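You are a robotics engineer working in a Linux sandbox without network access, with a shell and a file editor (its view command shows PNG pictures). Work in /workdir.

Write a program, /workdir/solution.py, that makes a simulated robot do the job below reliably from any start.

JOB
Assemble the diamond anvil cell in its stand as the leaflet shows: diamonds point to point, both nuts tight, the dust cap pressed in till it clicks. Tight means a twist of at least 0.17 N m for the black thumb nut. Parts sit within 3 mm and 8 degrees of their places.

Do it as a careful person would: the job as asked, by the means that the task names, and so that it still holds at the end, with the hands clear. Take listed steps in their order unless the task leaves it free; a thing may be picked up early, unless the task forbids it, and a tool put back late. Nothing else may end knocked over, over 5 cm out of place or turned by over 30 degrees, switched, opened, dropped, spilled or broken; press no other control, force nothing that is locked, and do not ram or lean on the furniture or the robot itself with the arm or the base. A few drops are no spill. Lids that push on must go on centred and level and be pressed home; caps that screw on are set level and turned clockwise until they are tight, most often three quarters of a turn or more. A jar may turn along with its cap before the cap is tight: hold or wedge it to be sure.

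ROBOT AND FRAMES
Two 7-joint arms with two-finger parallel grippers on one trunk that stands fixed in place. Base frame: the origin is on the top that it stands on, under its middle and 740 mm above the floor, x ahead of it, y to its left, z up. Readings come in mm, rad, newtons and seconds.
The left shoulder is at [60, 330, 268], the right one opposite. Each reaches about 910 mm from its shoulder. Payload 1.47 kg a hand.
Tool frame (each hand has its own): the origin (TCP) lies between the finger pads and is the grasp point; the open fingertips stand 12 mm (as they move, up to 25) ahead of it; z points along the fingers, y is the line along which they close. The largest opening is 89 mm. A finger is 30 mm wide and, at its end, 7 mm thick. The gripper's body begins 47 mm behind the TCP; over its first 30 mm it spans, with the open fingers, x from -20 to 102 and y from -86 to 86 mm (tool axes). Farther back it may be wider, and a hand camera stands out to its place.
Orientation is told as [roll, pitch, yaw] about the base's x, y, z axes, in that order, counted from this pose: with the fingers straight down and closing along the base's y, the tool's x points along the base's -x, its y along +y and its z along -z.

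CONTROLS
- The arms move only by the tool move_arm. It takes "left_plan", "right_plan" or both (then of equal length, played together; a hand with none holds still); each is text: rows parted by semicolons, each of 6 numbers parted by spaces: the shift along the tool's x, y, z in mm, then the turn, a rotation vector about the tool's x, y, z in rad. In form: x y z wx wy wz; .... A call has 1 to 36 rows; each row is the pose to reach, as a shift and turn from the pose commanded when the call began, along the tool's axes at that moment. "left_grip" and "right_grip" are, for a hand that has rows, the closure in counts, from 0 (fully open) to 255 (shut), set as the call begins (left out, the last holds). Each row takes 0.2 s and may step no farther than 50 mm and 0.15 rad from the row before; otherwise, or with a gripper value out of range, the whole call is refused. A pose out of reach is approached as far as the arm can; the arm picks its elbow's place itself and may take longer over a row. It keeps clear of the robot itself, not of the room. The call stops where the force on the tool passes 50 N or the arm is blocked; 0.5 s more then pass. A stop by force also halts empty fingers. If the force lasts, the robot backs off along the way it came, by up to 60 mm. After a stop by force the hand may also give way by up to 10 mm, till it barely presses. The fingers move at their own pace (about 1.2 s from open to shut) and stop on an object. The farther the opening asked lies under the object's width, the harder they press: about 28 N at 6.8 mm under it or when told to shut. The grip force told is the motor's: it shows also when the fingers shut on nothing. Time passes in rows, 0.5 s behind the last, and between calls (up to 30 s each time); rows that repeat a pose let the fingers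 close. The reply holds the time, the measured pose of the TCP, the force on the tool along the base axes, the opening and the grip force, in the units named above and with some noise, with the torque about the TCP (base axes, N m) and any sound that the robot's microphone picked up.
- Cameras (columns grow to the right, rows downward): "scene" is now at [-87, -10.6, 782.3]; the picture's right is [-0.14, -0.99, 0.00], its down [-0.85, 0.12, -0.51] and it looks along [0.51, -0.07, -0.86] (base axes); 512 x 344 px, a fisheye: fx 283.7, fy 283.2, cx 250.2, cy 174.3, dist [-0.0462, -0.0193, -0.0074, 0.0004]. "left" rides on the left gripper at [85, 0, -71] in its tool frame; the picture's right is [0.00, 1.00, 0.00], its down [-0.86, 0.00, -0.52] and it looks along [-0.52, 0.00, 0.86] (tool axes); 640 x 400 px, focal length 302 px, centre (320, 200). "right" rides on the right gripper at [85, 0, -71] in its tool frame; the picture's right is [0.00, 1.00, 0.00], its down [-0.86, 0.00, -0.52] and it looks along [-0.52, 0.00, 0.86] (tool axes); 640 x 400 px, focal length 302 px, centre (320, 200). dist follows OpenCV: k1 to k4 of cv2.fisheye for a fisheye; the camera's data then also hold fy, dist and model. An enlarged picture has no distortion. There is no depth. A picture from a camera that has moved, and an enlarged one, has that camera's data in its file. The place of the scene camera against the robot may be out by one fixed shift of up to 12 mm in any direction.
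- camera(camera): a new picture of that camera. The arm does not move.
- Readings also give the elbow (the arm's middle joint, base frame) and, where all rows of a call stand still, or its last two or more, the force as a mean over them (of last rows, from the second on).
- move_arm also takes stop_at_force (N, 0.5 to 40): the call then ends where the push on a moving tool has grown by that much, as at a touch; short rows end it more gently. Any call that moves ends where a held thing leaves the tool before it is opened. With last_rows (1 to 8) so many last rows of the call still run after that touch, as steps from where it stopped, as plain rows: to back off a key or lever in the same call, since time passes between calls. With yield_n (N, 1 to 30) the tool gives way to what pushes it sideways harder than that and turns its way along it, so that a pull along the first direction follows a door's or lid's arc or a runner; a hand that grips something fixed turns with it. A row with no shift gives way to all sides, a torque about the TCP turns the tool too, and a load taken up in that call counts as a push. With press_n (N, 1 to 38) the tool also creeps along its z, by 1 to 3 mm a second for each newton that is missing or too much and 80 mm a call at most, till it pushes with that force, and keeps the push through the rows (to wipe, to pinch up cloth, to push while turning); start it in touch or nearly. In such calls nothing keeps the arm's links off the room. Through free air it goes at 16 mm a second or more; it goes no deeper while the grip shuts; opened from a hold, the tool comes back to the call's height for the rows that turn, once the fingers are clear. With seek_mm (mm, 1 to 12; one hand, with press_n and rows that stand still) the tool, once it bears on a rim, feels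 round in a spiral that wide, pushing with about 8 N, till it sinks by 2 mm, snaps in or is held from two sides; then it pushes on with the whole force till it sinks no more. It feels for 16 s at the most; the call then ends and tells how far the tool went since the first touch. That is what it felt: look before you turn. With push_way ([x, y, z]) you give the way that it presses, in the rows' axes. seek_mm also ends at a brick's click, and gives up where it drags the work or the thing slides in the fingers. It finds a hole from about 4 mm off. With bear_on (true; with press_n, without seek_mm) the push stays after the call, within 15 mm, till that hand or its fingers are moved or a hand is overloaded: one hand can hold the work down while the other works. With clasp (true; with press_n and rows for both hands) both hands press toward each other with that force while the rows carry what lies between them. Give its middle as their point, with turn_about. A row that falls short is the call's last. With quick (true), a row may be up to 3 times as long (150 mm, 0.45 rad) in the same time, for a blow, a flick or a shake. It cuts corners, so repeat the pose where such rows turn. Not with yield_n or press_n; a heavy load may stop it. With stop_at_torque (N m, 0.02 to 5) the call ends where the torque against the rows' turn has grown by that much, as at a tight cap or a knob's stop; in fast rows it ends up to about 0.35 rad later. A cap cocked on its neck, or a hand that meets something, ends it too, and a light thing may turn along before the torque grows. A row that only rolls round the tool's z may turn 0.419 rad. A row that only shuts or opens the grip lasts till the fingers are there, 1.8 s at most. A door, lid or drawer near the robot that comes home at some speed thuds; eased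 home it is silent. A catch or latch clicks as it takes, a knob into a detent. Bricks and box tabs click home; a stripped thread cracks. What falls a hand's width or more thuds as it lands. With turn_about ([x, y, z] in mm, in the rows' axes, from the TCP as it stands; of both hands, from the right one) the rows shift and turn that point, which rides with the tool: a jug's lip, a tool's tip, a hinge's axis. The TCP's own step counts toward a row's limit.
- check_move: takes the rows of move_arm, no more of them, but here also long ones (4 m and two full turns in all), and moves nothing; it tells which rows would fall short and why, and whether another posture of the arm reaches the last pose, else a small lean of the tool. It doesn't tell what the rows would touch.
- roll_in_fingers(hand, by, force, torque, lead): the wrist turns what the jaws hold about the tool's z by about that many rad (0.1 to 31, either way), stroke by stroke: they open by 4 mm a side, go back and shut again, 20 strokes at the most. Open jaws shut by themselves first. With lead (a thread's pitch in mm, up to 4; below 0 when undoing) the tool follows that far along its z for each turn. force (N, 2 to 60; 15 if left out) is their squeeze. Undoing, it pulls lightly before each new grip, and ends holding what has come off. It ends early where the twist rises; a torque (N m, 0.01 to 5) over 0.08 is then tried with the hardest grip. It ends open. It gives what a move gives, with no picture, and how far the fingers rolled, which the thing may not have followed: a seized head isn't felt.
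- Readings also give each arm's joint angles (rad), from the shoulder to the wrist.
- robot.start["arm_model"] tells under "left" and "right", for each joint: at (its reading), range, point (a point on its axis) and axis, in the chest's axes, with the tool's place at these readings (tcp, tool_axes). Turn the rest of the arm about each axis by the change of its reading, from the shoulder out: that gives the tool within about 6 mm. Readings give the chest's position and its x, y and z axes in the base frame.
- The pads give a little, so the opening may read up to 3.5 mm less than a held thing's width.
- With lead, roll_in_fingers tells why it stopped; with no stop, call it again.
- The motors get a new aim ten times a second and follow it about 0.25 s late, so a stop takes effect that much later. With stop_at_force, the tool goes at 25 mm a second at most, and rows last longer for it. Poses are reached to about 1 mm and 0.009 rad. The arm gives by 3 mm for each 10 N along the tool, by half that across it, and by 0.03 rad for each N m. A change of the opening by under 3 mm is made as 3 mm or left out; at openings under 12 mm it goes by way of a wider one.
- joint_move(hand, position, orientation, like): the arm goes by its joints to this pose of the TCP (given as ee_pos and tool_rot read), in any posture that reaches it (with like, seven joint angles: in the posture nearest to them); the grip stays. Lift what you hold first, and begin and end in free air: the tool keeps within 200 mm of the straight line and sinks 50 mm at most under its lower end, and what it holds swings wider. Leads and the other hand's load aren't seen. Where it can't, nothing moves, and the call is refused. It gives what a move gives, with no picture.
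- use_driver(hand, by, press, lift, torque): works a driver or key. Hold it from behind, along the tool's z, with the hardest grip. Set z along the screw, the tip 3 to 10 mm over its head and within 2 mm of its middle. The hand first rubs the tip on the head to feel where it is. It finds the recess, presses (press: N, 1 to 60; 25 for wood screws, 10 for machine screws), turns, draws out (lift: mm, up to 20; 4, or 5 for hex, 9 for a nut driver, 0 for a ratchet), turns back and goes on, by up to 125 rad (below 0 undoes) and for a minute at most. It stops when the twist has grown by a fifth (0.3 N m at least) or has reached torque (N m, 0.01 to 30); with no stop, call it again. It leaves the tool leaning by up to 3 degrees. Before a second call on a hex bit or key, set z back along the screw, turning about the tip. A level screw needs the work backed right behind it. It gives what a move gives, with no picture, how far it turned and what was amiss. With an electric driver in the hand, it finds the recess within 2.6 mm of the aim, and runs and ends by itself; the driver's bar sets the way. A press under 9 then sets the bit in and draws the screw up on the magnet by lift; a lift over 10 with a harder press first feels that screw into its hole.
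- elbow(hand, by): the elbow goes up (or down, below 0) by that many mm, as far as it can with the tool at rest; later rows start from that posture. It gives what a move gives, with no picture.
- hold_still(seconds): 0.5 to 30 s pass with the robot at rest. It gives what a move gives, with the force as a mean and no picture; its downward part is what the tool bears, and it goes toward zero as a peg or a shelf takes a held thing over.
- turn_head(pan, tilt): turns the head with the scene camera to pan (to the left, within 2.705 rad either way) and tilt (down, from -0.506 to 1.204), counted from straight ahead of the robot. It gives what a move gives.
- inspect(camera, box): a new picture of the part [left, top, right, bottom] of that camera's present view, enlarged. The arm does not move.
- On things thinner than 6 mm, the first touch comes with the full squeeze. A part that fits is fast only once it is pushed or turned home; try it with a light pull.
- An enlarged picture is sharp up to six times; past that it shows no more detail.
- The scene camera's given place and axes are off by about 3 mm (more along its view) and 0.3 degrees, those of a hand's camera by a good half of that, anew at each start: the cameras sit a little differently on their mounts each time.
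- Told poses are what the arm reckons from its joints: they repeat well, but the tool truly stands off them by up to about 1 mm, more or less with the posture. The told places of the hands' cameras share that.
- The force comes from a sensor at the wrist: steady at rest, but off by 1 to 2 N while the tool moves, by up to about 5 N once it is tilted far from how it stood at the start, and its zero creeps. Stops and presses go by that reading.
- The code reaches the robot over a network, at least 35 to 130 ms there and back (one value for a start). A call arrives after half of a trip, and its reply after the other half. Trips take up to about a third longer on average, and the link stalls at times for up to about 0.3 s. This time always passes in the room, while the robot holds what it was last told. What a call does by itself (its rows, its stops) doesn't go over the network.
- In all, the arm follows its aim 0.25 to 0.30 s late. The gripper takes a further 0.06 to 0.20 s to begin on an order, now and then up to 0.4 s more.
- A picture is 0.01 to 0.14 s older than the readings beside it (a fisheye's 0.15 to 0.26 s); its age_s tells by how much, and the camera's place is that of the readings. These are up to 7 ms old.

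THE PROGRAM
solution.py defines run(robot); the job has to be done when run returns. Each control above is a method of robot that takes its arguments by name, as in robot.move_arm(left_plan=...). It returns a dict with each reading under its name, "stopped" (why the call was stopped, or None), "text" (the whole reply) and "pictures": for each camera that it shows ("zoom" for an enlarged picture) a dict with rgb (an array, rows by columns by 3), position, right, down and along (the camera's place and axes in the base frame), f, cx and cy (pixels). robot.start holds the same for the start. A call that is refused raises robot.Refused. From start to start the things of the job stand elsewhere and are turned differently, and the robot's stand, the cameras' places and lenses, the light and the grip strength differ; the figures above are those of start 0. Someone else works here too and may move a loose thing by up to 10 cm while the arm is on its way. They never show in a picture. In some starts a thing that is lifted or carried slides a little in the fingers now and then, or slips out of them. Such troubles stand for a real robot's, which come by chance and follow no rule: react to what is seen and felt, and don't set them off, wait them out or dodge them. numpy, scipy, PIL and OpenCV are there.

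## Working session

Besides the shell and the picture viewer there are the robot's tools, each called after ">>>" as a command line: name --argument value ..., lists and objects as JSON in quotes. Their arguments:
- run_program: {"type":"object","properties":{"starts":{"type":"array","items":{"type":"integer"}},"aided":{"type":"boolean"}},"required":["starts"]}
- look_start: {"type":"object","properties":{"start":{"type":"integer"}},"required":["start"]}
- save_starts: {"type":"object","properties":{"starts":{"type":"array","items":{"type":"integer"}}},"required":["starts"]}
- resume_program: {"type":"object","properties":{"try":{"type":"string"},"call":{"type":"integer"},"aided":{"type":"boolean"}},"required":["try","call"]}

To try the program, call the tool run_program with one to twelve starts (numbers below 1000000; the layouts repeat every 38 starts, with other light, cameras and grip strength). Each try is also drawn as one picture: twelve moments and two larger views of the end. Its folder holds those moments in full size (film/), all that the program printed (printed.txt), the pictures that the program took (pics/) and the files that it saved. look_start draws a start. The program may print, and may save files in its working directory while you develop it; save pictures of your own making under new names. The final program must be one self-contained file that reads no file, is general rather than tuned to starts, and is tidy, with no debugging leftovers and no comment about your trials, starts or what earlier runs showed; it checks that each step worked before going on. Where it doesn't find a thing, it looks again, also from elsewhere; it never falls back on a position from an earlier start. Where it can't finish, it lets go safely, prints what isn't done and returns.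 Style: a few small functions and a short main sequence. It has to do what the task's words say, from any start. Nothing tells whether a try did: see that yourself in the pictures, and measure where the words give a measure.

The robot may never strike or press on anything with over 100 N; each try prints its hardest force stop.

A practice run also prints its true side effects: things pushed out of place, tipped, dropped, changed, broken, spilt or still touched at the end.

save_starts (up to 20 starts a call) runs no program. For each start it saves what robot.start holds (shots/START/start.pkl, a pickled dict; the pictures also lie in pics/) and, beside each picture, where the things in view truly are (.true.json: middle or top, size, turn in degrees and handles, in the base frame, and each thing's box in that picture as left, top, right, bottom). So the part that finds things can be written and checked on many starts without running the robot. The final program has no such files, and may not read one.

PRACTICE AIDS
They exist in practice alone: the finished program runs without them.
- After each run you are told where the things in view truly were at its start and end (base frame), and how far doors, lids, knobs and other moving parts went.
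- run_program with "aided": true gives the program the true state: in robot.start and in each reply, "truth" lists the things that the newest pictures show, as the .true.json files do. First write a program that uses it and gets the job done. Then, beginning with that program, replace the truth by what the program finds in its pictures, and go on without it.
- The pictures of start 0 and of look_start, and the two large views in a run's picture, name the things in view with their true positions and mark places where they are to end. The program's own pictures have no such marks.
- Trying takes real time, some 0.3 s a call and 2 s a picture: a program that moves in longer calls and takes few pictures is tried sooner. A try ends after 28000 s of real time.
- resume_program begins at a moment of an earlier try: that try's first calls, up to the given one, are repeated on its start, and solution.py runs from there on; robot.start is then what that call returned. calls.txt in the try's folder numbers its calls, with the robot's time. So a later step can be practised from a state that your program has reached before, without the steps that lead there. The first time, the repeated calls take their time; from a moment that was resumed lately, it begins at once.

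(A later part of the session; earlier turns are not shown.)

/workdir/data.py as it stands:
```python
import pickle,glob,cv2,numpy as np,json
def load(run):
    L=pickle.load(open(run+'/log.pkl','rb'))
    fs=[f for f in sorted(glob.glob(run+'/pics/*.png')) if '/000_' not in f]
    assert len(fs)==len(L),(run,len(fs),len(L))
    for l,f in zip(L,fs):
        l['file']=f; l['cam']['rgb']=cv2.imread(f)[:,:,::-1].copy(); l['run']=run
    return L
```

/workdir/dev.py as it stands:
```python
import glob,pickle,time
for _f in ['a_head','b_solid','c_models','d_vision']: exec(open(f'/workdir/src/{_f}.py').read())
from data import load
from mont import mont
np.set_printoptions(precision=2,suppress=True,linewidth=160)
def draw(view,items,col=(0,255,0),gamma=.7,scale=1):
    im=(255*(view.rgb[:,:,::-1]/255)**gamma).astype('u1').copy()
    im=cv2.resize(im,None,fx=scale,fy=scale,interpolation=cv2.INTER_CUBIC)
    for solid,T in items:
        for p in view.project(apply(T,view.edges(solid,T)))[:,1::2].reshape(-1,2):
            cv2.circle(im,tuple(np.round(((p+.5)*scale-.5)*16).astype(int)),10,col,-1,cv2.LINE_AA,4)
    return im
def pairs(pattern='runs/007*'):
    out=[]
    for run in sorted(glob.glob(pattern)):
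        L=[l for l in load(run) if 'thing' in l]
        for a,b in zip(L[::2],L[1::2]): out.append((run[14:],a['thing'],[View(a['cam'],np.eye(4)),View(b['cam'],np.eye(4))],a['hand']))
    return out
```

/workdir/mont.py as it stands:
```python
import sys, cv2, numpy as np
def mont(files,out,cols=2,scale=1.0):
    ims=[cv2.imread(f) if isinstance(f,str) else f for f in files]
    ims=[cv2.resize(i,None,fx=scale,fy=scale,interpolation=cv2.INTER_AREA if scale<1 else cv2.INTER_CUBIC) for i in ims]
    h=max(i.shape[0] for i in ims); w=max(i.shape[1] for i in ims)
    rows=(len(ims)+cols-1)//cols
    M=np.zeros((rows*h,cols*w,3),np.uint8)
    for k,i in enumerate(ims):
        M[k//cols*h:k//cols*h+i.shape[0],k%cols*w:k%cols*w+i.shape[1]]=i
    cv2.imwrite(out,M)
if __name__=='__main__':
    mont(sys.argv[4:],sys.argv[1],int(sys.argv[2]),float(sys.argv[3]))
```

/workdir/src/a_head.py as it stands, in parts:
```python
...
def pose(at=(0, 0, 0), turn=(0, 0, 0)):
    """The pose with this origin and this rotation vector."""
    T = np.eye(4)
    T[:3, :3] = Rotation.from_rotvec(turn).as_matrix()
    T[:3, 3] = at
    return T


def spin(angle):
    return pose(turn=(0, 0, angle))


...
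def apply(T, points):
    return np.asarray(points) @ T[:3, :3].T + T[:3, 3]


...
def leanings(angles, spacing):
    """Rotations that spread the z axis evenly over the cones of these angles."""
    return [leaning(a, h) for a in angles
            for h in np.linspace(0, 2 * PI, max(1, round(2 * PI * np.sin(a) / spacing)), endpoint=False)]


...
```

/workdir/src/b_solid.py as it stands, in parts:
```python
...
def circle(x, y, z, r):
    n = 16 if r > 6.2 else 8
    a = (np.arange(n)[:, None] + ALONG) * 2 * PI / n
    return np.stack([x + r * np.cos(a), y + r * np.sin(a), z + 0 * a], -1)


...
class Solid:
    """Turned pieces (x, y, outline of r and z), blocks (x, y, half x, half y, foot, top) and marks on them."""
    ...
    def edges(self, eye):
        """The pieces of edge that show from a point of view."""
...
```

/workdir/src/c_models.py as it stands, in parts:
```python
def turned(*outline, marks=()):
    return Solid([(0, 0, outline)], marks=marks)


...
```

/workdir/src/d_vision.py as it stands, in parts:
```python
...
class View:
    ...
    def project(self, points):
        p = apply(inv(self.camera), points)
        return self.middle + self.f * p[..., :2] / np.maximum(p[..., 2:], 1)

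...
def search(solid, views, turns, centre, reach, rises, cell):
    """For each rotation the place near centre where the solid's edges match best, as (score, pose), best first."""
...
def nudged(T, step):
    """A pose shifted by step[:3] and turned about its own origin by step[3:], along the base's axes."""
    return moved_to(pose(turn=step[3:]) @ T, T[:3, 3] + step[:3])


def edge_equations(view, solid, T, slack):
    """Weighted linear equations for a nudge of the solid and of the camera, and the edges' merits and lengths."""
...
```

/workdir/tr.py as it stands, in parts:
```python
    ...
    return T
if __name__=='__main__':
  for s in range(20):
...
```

View /workdir/v/a.png

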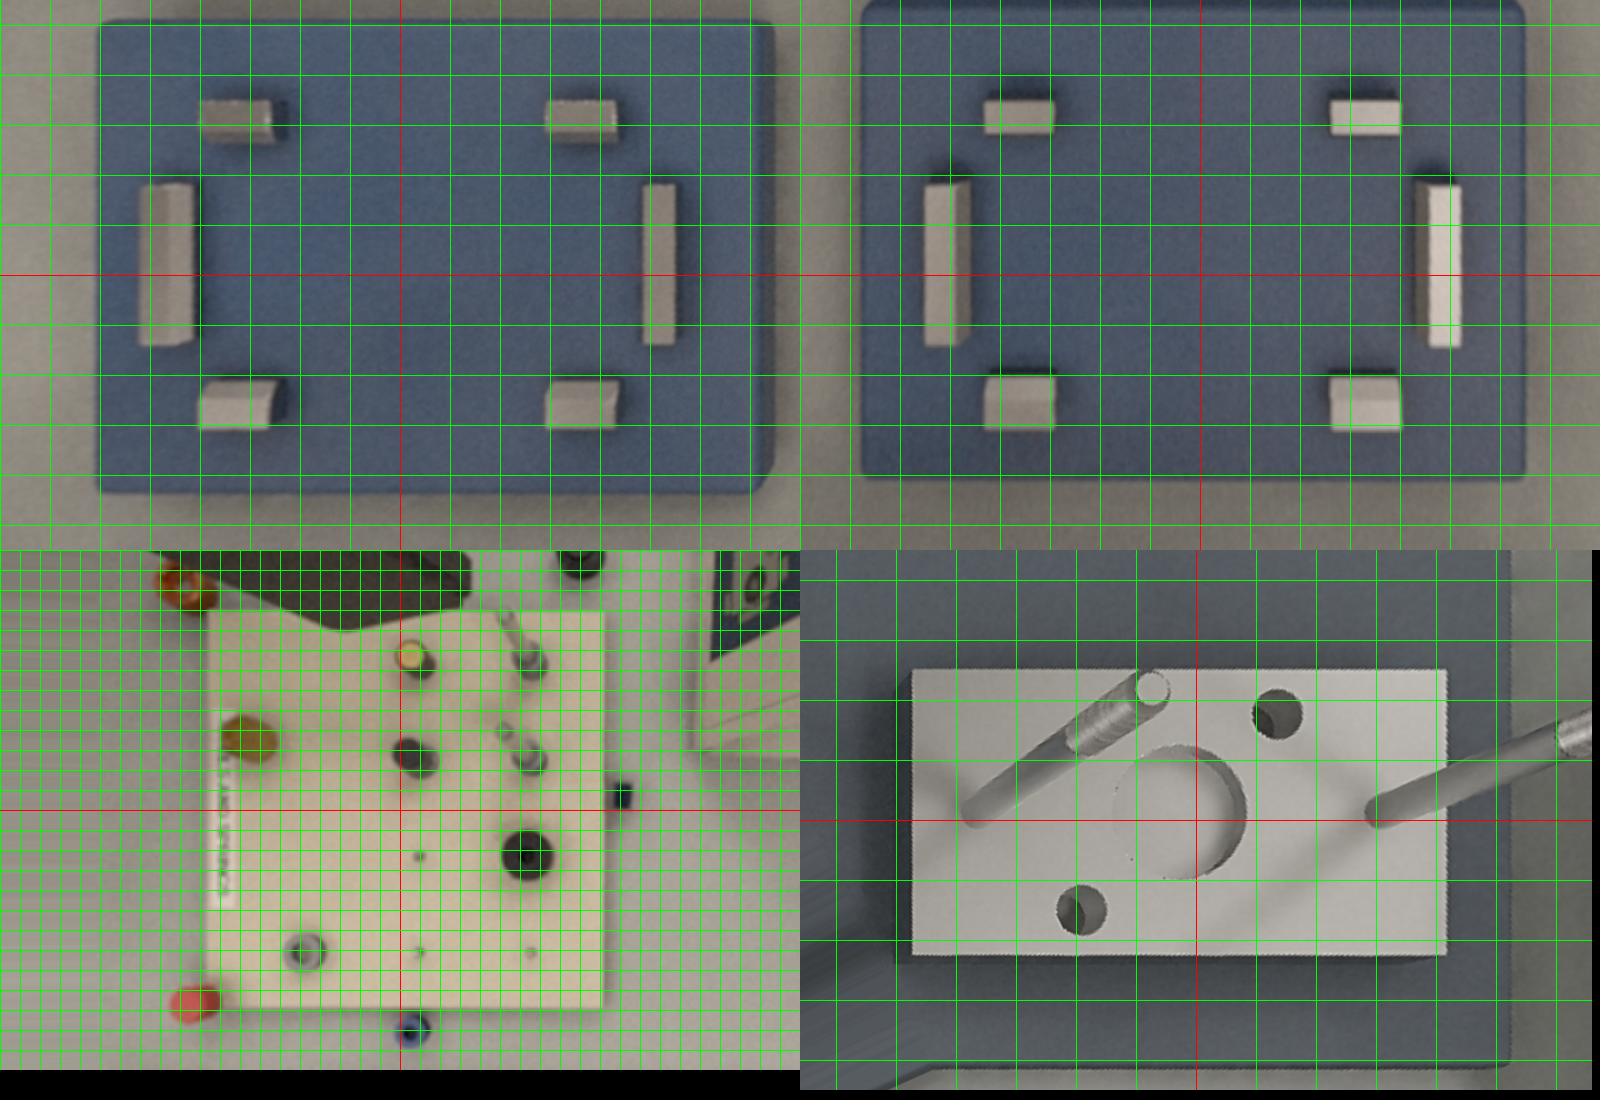

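```bash
cd /workdir; cat > dims.py <<'EOF'
from dev import *
import sys
def mk_stand(a=70,b=50,h=16,x0=48.5,x1=54.5,hy=16,cx=35,hx=7,y0=27.5,y1=33.5):
    bl=[(0,0,a,b,0,h)]+[(s*(x0+x1)/2,0,(x1-x0)/2,hy,h,25) for s in(1,-1)]+[(s*cx,t*(y0+y1)/2,hx,(y1-y0)/2,h,25) for s in(1,-1) for t in (1,-1)]
    return Solid(blocks=bl)
def mk_stud(a=45,b=24,sx=34,px=16.5,py=16.5,pr=4.3,rr=11.3,r0=2.5,r1=3,zt=50,top=76,rt=2.2,zc=75):
    return Solid([(s*sx,0,[(0,top),(rt,top),(r1,zc),(r1,zt),(r0,zt-.1),(r0,12),(0,12)]) for s in(1,-1)],[(0,0,a,b,0,12)],[circle(0,0,12,rr),circle(px,py,12,pr),circle(-px,-py,12,pr)])
def mk_drill(a=45,b=24,sx=34,px=16.5,py=16.5,pr=4.5,cr=4.9,sr=3.6):
    return Solid([],[(0,0,a,b,0,12)],[circle(0,0,12,cr),circle(px,py,12,pr),circle(-px,-py,12,pr),circle(sx,0,12,sr),circle(-sx,0,12,sr)])
def mk_rocker(R=11,ri=8.3,rc=9,zf=2,zc=5.3,h=6,rb=10.3,zb=-5.3): return turned((0,zf),(ri,zf),(ri,zc),(rc,h),(R,h),(R,zb),(rb,-h),(0,-h))
def mk_anvil(R=8,h=8,rc=7,zc=7,g=5.9,zg=8): return turned((0,h),(rc,h),(R,zc),(R,-zc),(rc,-h),(0,-h),marks=[circle(0,0,zg,g)])
def mk_gasket(R=12,h=7,rc=9.6,ri=8.4,zc=5.8,zf=1.2,rh=3.8): return turned((rh,zf),(ri,zf),(ri,zc),(rc,h),(R,h),(R,-h),(rc,-h),(ri,-zc),(ri,-zf),(rh,-zf))
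def mk_spring(R=7.8,h=4.5,rc=4.4,ri=3.5,zc=3.6): return turned((ri,zc),(rc,h),(R,h),(R,-h),(rc,-h),(ri,-zc))
def mk_nut(R=12.2,h=7.5,zh=-2,rh=7,rc=4.2,ri=3,zc=6.3): return turned((ri,zc),(rc,h),(R,h),(R,zh),(rh,zh),(rh,-h),(rc,-h),(ri,-zc))
def mk_cap(R=9,h=9.5,rc=8,zc=8.5,zh=-3.5,rs=4.7,zs=-8.5,rb=3.8): return turned((0,h),(rc,h),(R,zc),(R,zh),(rs,zh),(rs,zs),(rb,-h),(0,-h))
def mk_pin(R=4,h=30,rc=3,zc=29): return turned((0,h),(rc,h),(R,zc),(R,-zc),(rc,-h),(0,-h))
MK={'stand':mk_stand,'studded':mk_stud,'drilled':mk_drill,'rocker':mk_rocker,'anvil':mk_anvil,'ring':mk_gasket,'stack':mk_spring,'nut':mk_nut,'cap':mk_cap,'pin':mk_pin}
CEN={'stand':12.5,'studded':38,'drilled':6}
import inspect
def kind(t): return t['name'].split()[0 if 'platen' in t['name'] else -1]
if __name__=='__main__':
    P={k:np.array([p.default for p in inspect.signature(f).parameters.values()],float) for k,f in MK.items()}; P0={k:v.copy() for k,v in P.items()}
    data=[d for d in pairs() if not (kind(d[1])=='cap' and d[0] in('2','3','11'))]
    mounts={(s,h):np.zeros(6) for s,t,v,h in data}; keys=list(mounts)
    prev={(s,k,tuple(np.round(T[:2,3]))):T for s,k,T,bad in pickle.load(open('t1.pkl','rb'))}
    Ts=[]
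    for s,t,views,h in data:
        k=kind(t); c=np.array(t['centre']); T=pose(c)
        if k in CEN:
            T=pose(c,(0,0,np.radians(t['yaw'])))@pose((0,0,-CEN[k]))
            if t['tilt']>2: T=search(MK[k](),views,[l@spin(np.radians(t['yaw'])) for l in leanings([np.radians(t['tilt'])],.05)],c-(0,0,6),5,np.arange(-5,6.),1)[0][1]
        elif t['tilt']==180: T=T@pose(turn=(PI,0,0))
        elif t['tilt']>2:
            T=search(MK[k](),views,leanings([np.radians(t['tilt'])],.1),c,4,np.arange(-5,6.),.6)[0][1]
        Ts.append(T)
    off={}; n=0
    for k in P: off[k]=n; n+=len(P[k])
    om=n; n+=6*len(keys); op=n; n+=6*len(data)
    for it,slack in enumerate([3,3,2.5,2,2,1.5,1.2,1,.8,.6,.5,.4,.4,.3,.3,.25,.2,.2,.15,.15,.12,.12]):
        H=np.zeros((n,n)); g=np.zeros(n); S={k:MK[k](*P[k]) for k in P}; stat={}
        dS={k:[MK[k](*(P[k]+1e-3*np.eye(len(P[k]))[j])) for j in range(len(P[k]))] for k in P}
        for k in P:
            for d in dS[k]: d.hides=lambda p,e:np.zeros(len(p),bool)
        for i,(s,t,views,h) in enumerate(data):
            k=kind(t); T=Ts[i]; m=mounts[s,h]
            idx=np.r_[op+6*i:op+6*i+6,om+6*keys.index((s,h))+np.arange(6),off[k]:off[k]+len(P[k])]
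            for v in views:
                v.camera=v.told@pose(m[:3],m[3:])
                rows,merit,ln=edge_equations(v,S[k],T,slack)
                E=v.edges(S[k],T); eye=apply(inv(T),v.camera[:3,3]); J=[]
                for d in dS[k]:
                    A=d.edges(eye)[:,3:5].mean(1); e=E[:,3:5].mean(1)
                    D=A[norm(A[None]-e[:,None],axis=2).argmin(1)]-e; D[norm(D,axis=1)>.01]=0
                    J.append((rows[:,:3]*(D@T[:3,:3].T)).sum(1)/1e-3)
                J=np.c_[rows[:,:12],np.transpose(J)*(slack<.7)]
                H[np.ix_(idx,idx)]+=J.T@J; g[idx]+=J.T@rows[:,12]; stat.setdefault(k,[]).append(merit@ln/ln.sum())
            c=apply(T,(0,0,CEN.get(k,0))); w=1/.6**2*max(1,slack**-1*.5)
            H[idx[:3],idx[:3]]+=w; g[idx[:3]]+=w*(t['centre']-c)
            H[idx[3:6],idx[3:6]]+=100
            if t['tilt'] in(0,180): H[idx[3:5],idx[3:5]]+=1e5; g[idx[3:5]]+=1e5*np.cross(T[:3,2],UP*np.sign(T[2,2]))[:2]
        for j,key in enumerate(keys):
            w=1/np.array([2,2,2,.003,.003,.003])**2; a=om+6*j+np.arange(6); H[a,a]+=w; g[a]-=w*mounts[key]
        for k in P: a=off[k]+np.arange(len(P[k])); H[a,a]+=10
        x=np.linalg.solve(H,g)
        for k in P: P[k]+=x[off[k]:off[k]+len(P[k])]
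        for j,key in enumerate(keys): mounts[key]+=x[om+6*j:om+6*j+6]
        for i in range(len(Ts)): Ts[i]=nudged(Ts[i],x[op+6*i:op+6*i+6])
    for k in P: print(k,'%.2f'%np.mean(stat[k]),' '.join('%s=%.2f'%a for a in zip(inspect.signature(MK[k]).parameters,P[k])))
    for k,m in mounts.items(): print(k,m[:3],m[3:]*1000)
    pickle.dump((P,mounts,[(s,kind(t),t,T) for (s,t,v,h),T in zip(data,Ts)]),open('dims.pkl','wb'))
EOF
time python3 dims.py
```

```text
stand 0.84 a=69.89 b=49.84 h=16.89 x0=47.88 x1=53.94 hy=16.02 cx=34.93 hx=7.04 y0=26.87 y1=32.96
studded 0.85 a=45.08 b=24.09 sx=34.02 px=16.50 py=16.51 pr=4.21 rr=11.33 r0=2.86 r1=2.90 zt=48.09 top=76.38 rt=2.02 zc=75.30
drilled 0.91 a=45.04 b=24.07 sx=33.99 px=16.49 py=16.50 pr=4.36 cr=4.85 sr=3.66
rocker 0.76 R=10.96 ri=8.30 rc=8.94 zf=3.19 zc=5.40 h=6.16 rb=9.27 zb=-4.67
anvil 0.71 R=7.93 h=7.53 rc=7.07 zc=6.11 g=5.85 zg=7.24
ring 0.73 R=11.92 h=6.82 rc=9.53 ri=8.36 zc=5.72 zf=1.80 rh=3.48
stack 0.85 R=7.78 h=4.48 rc=4.33 ri=3.44 zc=3.47
nut 0.67 R=12.33 h=7.45 zh=-2.35 rh=7.06 rc=4.36 ri=3.38 zc=6.44
cap 0.81 R=8.95 h=9.30 rc=7.49 zc=7.77 zh=-3.28 rs=4.52 zs=-8.28 rb=3.47
pin 0.80 R=3.97 h=30.37 rc=2.70 zc=28.31
('0', 'right') [-3.37 -0.07  3.03] [ 4.8   4.59 -4.38]
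('0', 'left') [-2.78 -1.63  0.41] [-0.71 -2.32 -0.28]
('1', 'right') [ 0.59  2.58 -1.07] [ 3.85  3.78 -7.09]
('1', 'left') [-2.05  0.71 -2.35] [-1.15 -1.4   0.62]
('11', 'right') [-2.12 -0.55 -0.4 ] [ 4.87  6.84 -6.96]
('11', 'left') [-0.23 -1.55  1.75] [ 0.5  -0.32 -0.91]
('17', 'right') [ 0.09 -0.99  4.57] [ 2.07  2.42 -0.71]
('17', 'left') [-0.27 -2.23  2.59] [-0.68 -1.82 -2.23]
('2', 'right') [ 0.6   0.5  -0.27] [ 4.62 -3.46  2.98]
('2', 'left') [ 1.31 -0.09 -0.27] [-3.29 -6.81  3.19]
('3', 'right') [ 0.11  0.66 -5.53] [ 1.3   6.95 -2.12]
('3', 'left') [-1.03 -2.69 -0.14] [ 0.29 -0.4  -4.45]
('5', 'right') [-0.38 -0.22 -0.  ] [ 2.41  6.74 -4.81]
('5', 'left') [ 0.26 -0.95  0.78] [0.77 3.17 1.74]
('8', 'right') [-0.81  0.66 -0.62] [  3.03   6.01 -10.5 ]
('8', 'left') [-1.72  0.77 -1.42] [-2.91 -0.05  6.82]
real	0m48.844s
user	0m45.877s
sys	0m0.985s
```

```bash
cd /workdir; cat > t3.py <<'EOF'
from dims import *
P,mounts,objs=pickle.load(open('dims.pkl','rb'))
data=[d for d in pairs() if not (kind(d[1])=='cap' and d[0] in('2','3','11'))]
want=[('8','anvil',90,1),('17','rocker',32,1),('1','anvil',0,0),('0','ring',0,1),('17','cap',90,1),('5','nut',90,1),('1','nut',180,1),('8','stack',90,1)]
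ims=[]
for (s,t,views,h),(_,k,_,T) in zip(data,objs):
    for w in want:
        if w[:3]==(s,k,t['tilt']):
            v=views[w[3]]; m=mounts[s,h]; v.camera=v.told@pose(m[:3],m[3:])
            c=v.project(T[:3,3]).round().astype(int)*2
            ims.append(draw(v,[(MK[k](*P[k]),T)],gamma=.55,scale=2)[c[1]-200:c[1]+200,c[0]-200:c[0]+200])
mont(ims,'v/a.png',4)
EOF
python3 t3.py
```

```text
(no output)
```

View /workdir/v/a.png

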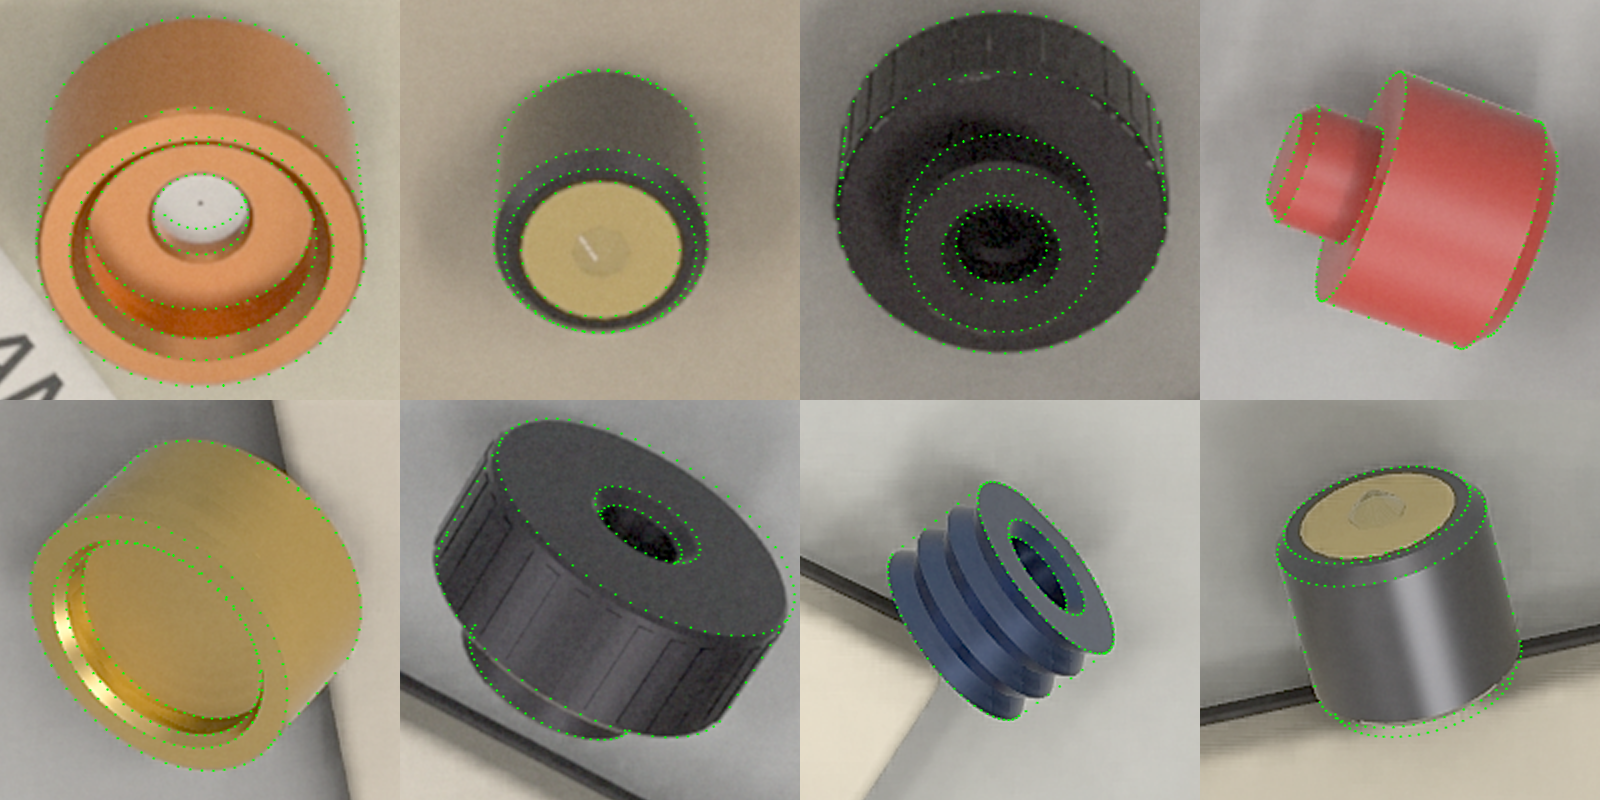

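```bash
cd /workdir; python3 - <<'EOF'
s=open('dims.py').read()
import re
def rep(name,new):
    global s
    s=re.sub(r'def %s\(.*\n'%name,new+'\n',s,1)
rep('mk_anvil',"def mk_anvil(R=8,h=7,rc=6.8,zc=5.8,g=5.85,rb=6.8,zb=-5.8): return turned((0,h),(rc,h),(R,zc),(R,zb),(rb,-h),(0,-h),marks=[circle(0,0,h+.05,g)])")
rep('mk_gasket',"def mk_gasket(R=12,h=7,ro=11.6,zo=6.6,rc=9.55,ri=8.35,zc=5.8,zf=2,rh=3.5): return turned((0,0.1),(rh,.1),(rh,zf),(ri,zf),(ri,zc),(rc,h),(ro,h),(R,zo),(R,-zo),(ro,-h),(rc,-h),(ri,-zc),(ri,-zf),(rh,-zf),(rh,-.1),(0,-.1))")
rep('mk_nut',"def mk_nut(R=12.3,h=7.5,rt=12,zh=-2.5,rh=7,rc=4.4,ri=3.3,zc=6.4): return turned((ri,zc),(rc,h),(rt,h),(R,h-.9),(R,zh+.9),(rt,zh),(rh,zh),(rh,-h),(rc,-h),(ri,-zc))")
rep('mk_spring',"def mk_spring(R=7.8,h=4.5,rc=4.35,ri=3.45,zc=3.5,zm=1.5): return turned((ri,zc),(rc,h),(R,h),(R,-h),(rc,-h),(ri,-zc),marks=[circle(0,0,zm,R),circle(0,0,-zm,R)])")
rep('mk_rocker',"def mk_rocker(R=11,ri=8.3,rc=9,zf=3,zc=5.3,h=6,rb=9.5,zb=-4.5): return turned((0,zf),(ri,zf),(ri,zc),(rc,h),(R,h),(R,zb),(rb,-h),(0,-h))")
rep('mk_cap',"def mk_cap(R=9,h=9.3,rc=7.5,zc=7.8,zh=-3.3,rs=4.55,zs=-8.3,rb=3.5): return turned((0,h),(rc,h),(R,zc),(R,zh),(rs,zh),(rs,zs),(rb,-h),(0,-h))")
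rep('mk_pin',"def mk_pin(R=4,h=30,rc=2.7,zc=28.2): return turned((0,h),(rc,h),(R,zc),(R,-zc),(rc,-h),(0,-h))")
s=s.replace("a=70,b=50,h=16,x0=48.5,x1=54.5,hy=16,cx=35,hx=7,y0=27.5,y1=33.5","a=70,b=50,h=17,x0=48,x1=54,hy=16,cx=35,hx=7,y0=27,y1=33")
s=s.replace("pr=4.3,rr=11.3,r0=2.5,r1=3,zt=50,top=76,rt=2.2,zc=75","pr=4.25,rr=11.3,r1=2.9,top=76,rt=2.0,zc=75").replace("(r1,zc),(r1,zt),(r0,zt-.1),(r0,12)","(r1,zc),(r1,12)")
s=s.replace("c=apply(T,(0,0,CEN.get(k,0)))","c=apply(T,(0,0,CEN.get(k,1 if k=='anvil' else 0)))")
open('dims.py','w').write(s)
EOF
time python3 dims.py | head -14;  python3 t3.py
```

```text
stand 0.84 a=70.03 b=49.94 h=16.88 x0=47.97 x1=54.05 hy=16.05 cx=35.00 hx=7.06 y0=26.92 y1=33.03
studded 0.88 a=45.06 b=24.08 sx=33.99 px=16.50 py=16.50 pr=4.21 rr=11.32 r1=2.87 top=76.38 rt=2.02 zc=75.30
drilled 0.92 a=45.02 b=24.06 sx=33.97 px=16.48 py=16.49 pr=4.36 cr=4.85 sr=3.66
rocker 0.76 R=10.99 ri=8.32 rc=8.96 zf=3.24 zc=5.46 h=6.22 rb=9.18 zb=-4.64
anvil 0.71 R=7.96 h=7.38 rc=7.06 zc=6.21 g=5.87 rb=7.06 zb=-6.01
ring 0.81 R=11.96 h=7.22 ro=11.66 zo=6.67 rc=9.55 ri=8.37 zc=5.88 zf=1.98 rh=3.52
stack 0.77 R=7.80 h=4.49 rc=4.34 ri=3.45 zc=3.48 zm=1.50
nut 0.71 R=12.64 h=7.55 rt=12.17 zh=-2.78 rh=7.03 rc=4.35 ri=3.37 zc=6.41
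cap 0.80 R=8.97 h=9.32 rc=7.51 zc=7.79 zh=-3.29 rs=4.53 zs=-8.30 rb=3.48
pin 0.80 R=3.98 h=30.45 rc=2.71 zc=28.38
('0', 'right') [-3.27 -0.09  2.5 ] [ 4.69  4.19 -4.02]
('0', 'left') [-2.76 -1.59  0.5 ] [-0.51 -2.34 -0.25]
('1', 'right') [ 0.78  2.47 -1.61] [ 3.41  3.13 -6.76]
('1', 'left') [-2.01  0.74 -2.27] [-1.02 -1.55  0.59]<stdin>:5: DeprecationWarning: 'count' is passed as positional argument

real	0m45.656s
user	0m45.183s
sys	0m0.875s
```

```bash
cd /workdir && ls -la . src runs | head -100
```

```text
.:
total 132
drwxr-xr-x  8 agent agent  4096 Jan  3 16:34 .
drwxr-xr-x 22 root  root   4096 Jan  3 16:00 ..
-rw-r--r--  1 agent agent   346 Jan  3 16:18 data.py
-rw-r--r--  1 agent agent   929 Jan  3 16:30 dev.py
-rw-r--r--  1 agent agent 34892 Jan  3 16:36 dims.pkl
-rw-r--r--  1 agent agent  5422 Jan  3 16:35 dims.py
-rw-r--r--  1 agent agent  2924 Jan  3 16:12 lib0.py
-rw-r--r--  1 agent agent   621 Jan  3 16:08 mont.py
drwxr-xr-x  2 agent agent  4096 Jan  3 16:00 pics
drwxr-xr-x 20 agent agent  4096 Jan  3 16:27 runs
drwxr-xr-x 22 agent agent  4096 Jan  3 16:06 shots
-rw-r--r--  1 agent agent  3605 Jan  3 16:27 solution.py
drwxr-xr-x  2 agent agent  4096 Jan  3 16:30 src
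drwxr-xr-x  3 agent agent  4096 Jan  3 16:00 start0
-rw-r--r--  1 agent agent 12877 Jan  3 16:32 t1.pkl
-rw-r--r--  1 agent agent   866 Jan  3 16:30 t1.py
-rw-r--r--  1 agent agent  1033 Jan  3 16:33 t2.py
-rw-r--r--  1 agent agent   668 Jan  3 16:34 t3.py
-rw-r--r--  1 agent agent   882 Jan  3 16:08 tr.py
drwxr-xr-x  2 agent agent  4096 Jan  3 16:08 v

runs:
total 80
drwxr-xr-x 20 agent agent 4096 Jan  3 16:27 .
drwxr-xr-x  8 agent agent 4096 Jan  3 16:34 ..
drwxr-xr-x  3 agent agent 4096 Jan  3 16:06 002_start1
drwxr-xr-x  4 agent agent 4096 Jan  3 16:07 003_start0
drwxr-xr-x  4 agent agent 4096 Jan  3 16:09 004_start0
drwxr-xr-x  4 agent agent 4096 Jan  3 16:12 005_start1
drwxr-xr-x  4 agent agent 4096 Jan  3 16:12 005_start2
drwxr-xr-x  4 agent agent 4096 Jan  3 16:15 006_start0
drwxr-xr-x  4 agent agent 4096 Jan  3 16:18 007_start0
drwxr-xr-x  4 agent agent 4096 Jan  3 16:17 007_start1
drwxr-xr-x  4 agent agent 4096 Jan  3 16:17 007_start11
drwxr-xr-x  4 agent agent 4096 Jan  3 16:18 007_start17
drwxr-xr-x  4 agent agent 4096 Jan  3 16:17 007_start2
drwxr-xr-x  4 agent agent 4096 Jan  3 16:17 007_start3
drwxr-xr-x  4 agent agent 4096 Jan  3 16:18 007_start5
drwxr-xr-x  4 agent agent 4096 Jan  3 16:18 007_start8
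drwxr-xr-x  4 agent agent 4096 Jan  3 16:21 008_start0
drwxr-xr-x  4 agent agent 4096 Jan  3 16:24 009_start0
drwxr-xr-x  4 agent agent 4096 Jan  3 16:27 010_start0
drwxr-xr-x  4 agent agent 4096 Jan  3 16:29 011_start0

src:
total 28
drwxr-xr-x 2 agent agent 4096 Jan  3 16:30 .
drwxr-xr-x 8 agent agent 4096 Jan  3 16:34 ..
-rw-r--r-- 1 agent agent 1970 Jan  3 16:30 a_head.py
-rw-r--r-- 1 agent agent 3147 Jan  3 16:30 b_solid.py
-rw-r--r-- 1 agent agent  776 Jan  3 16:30 c_models.py
-rw-r--r-- 1 agent agent 7501 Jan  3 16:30 d_vision.py
```

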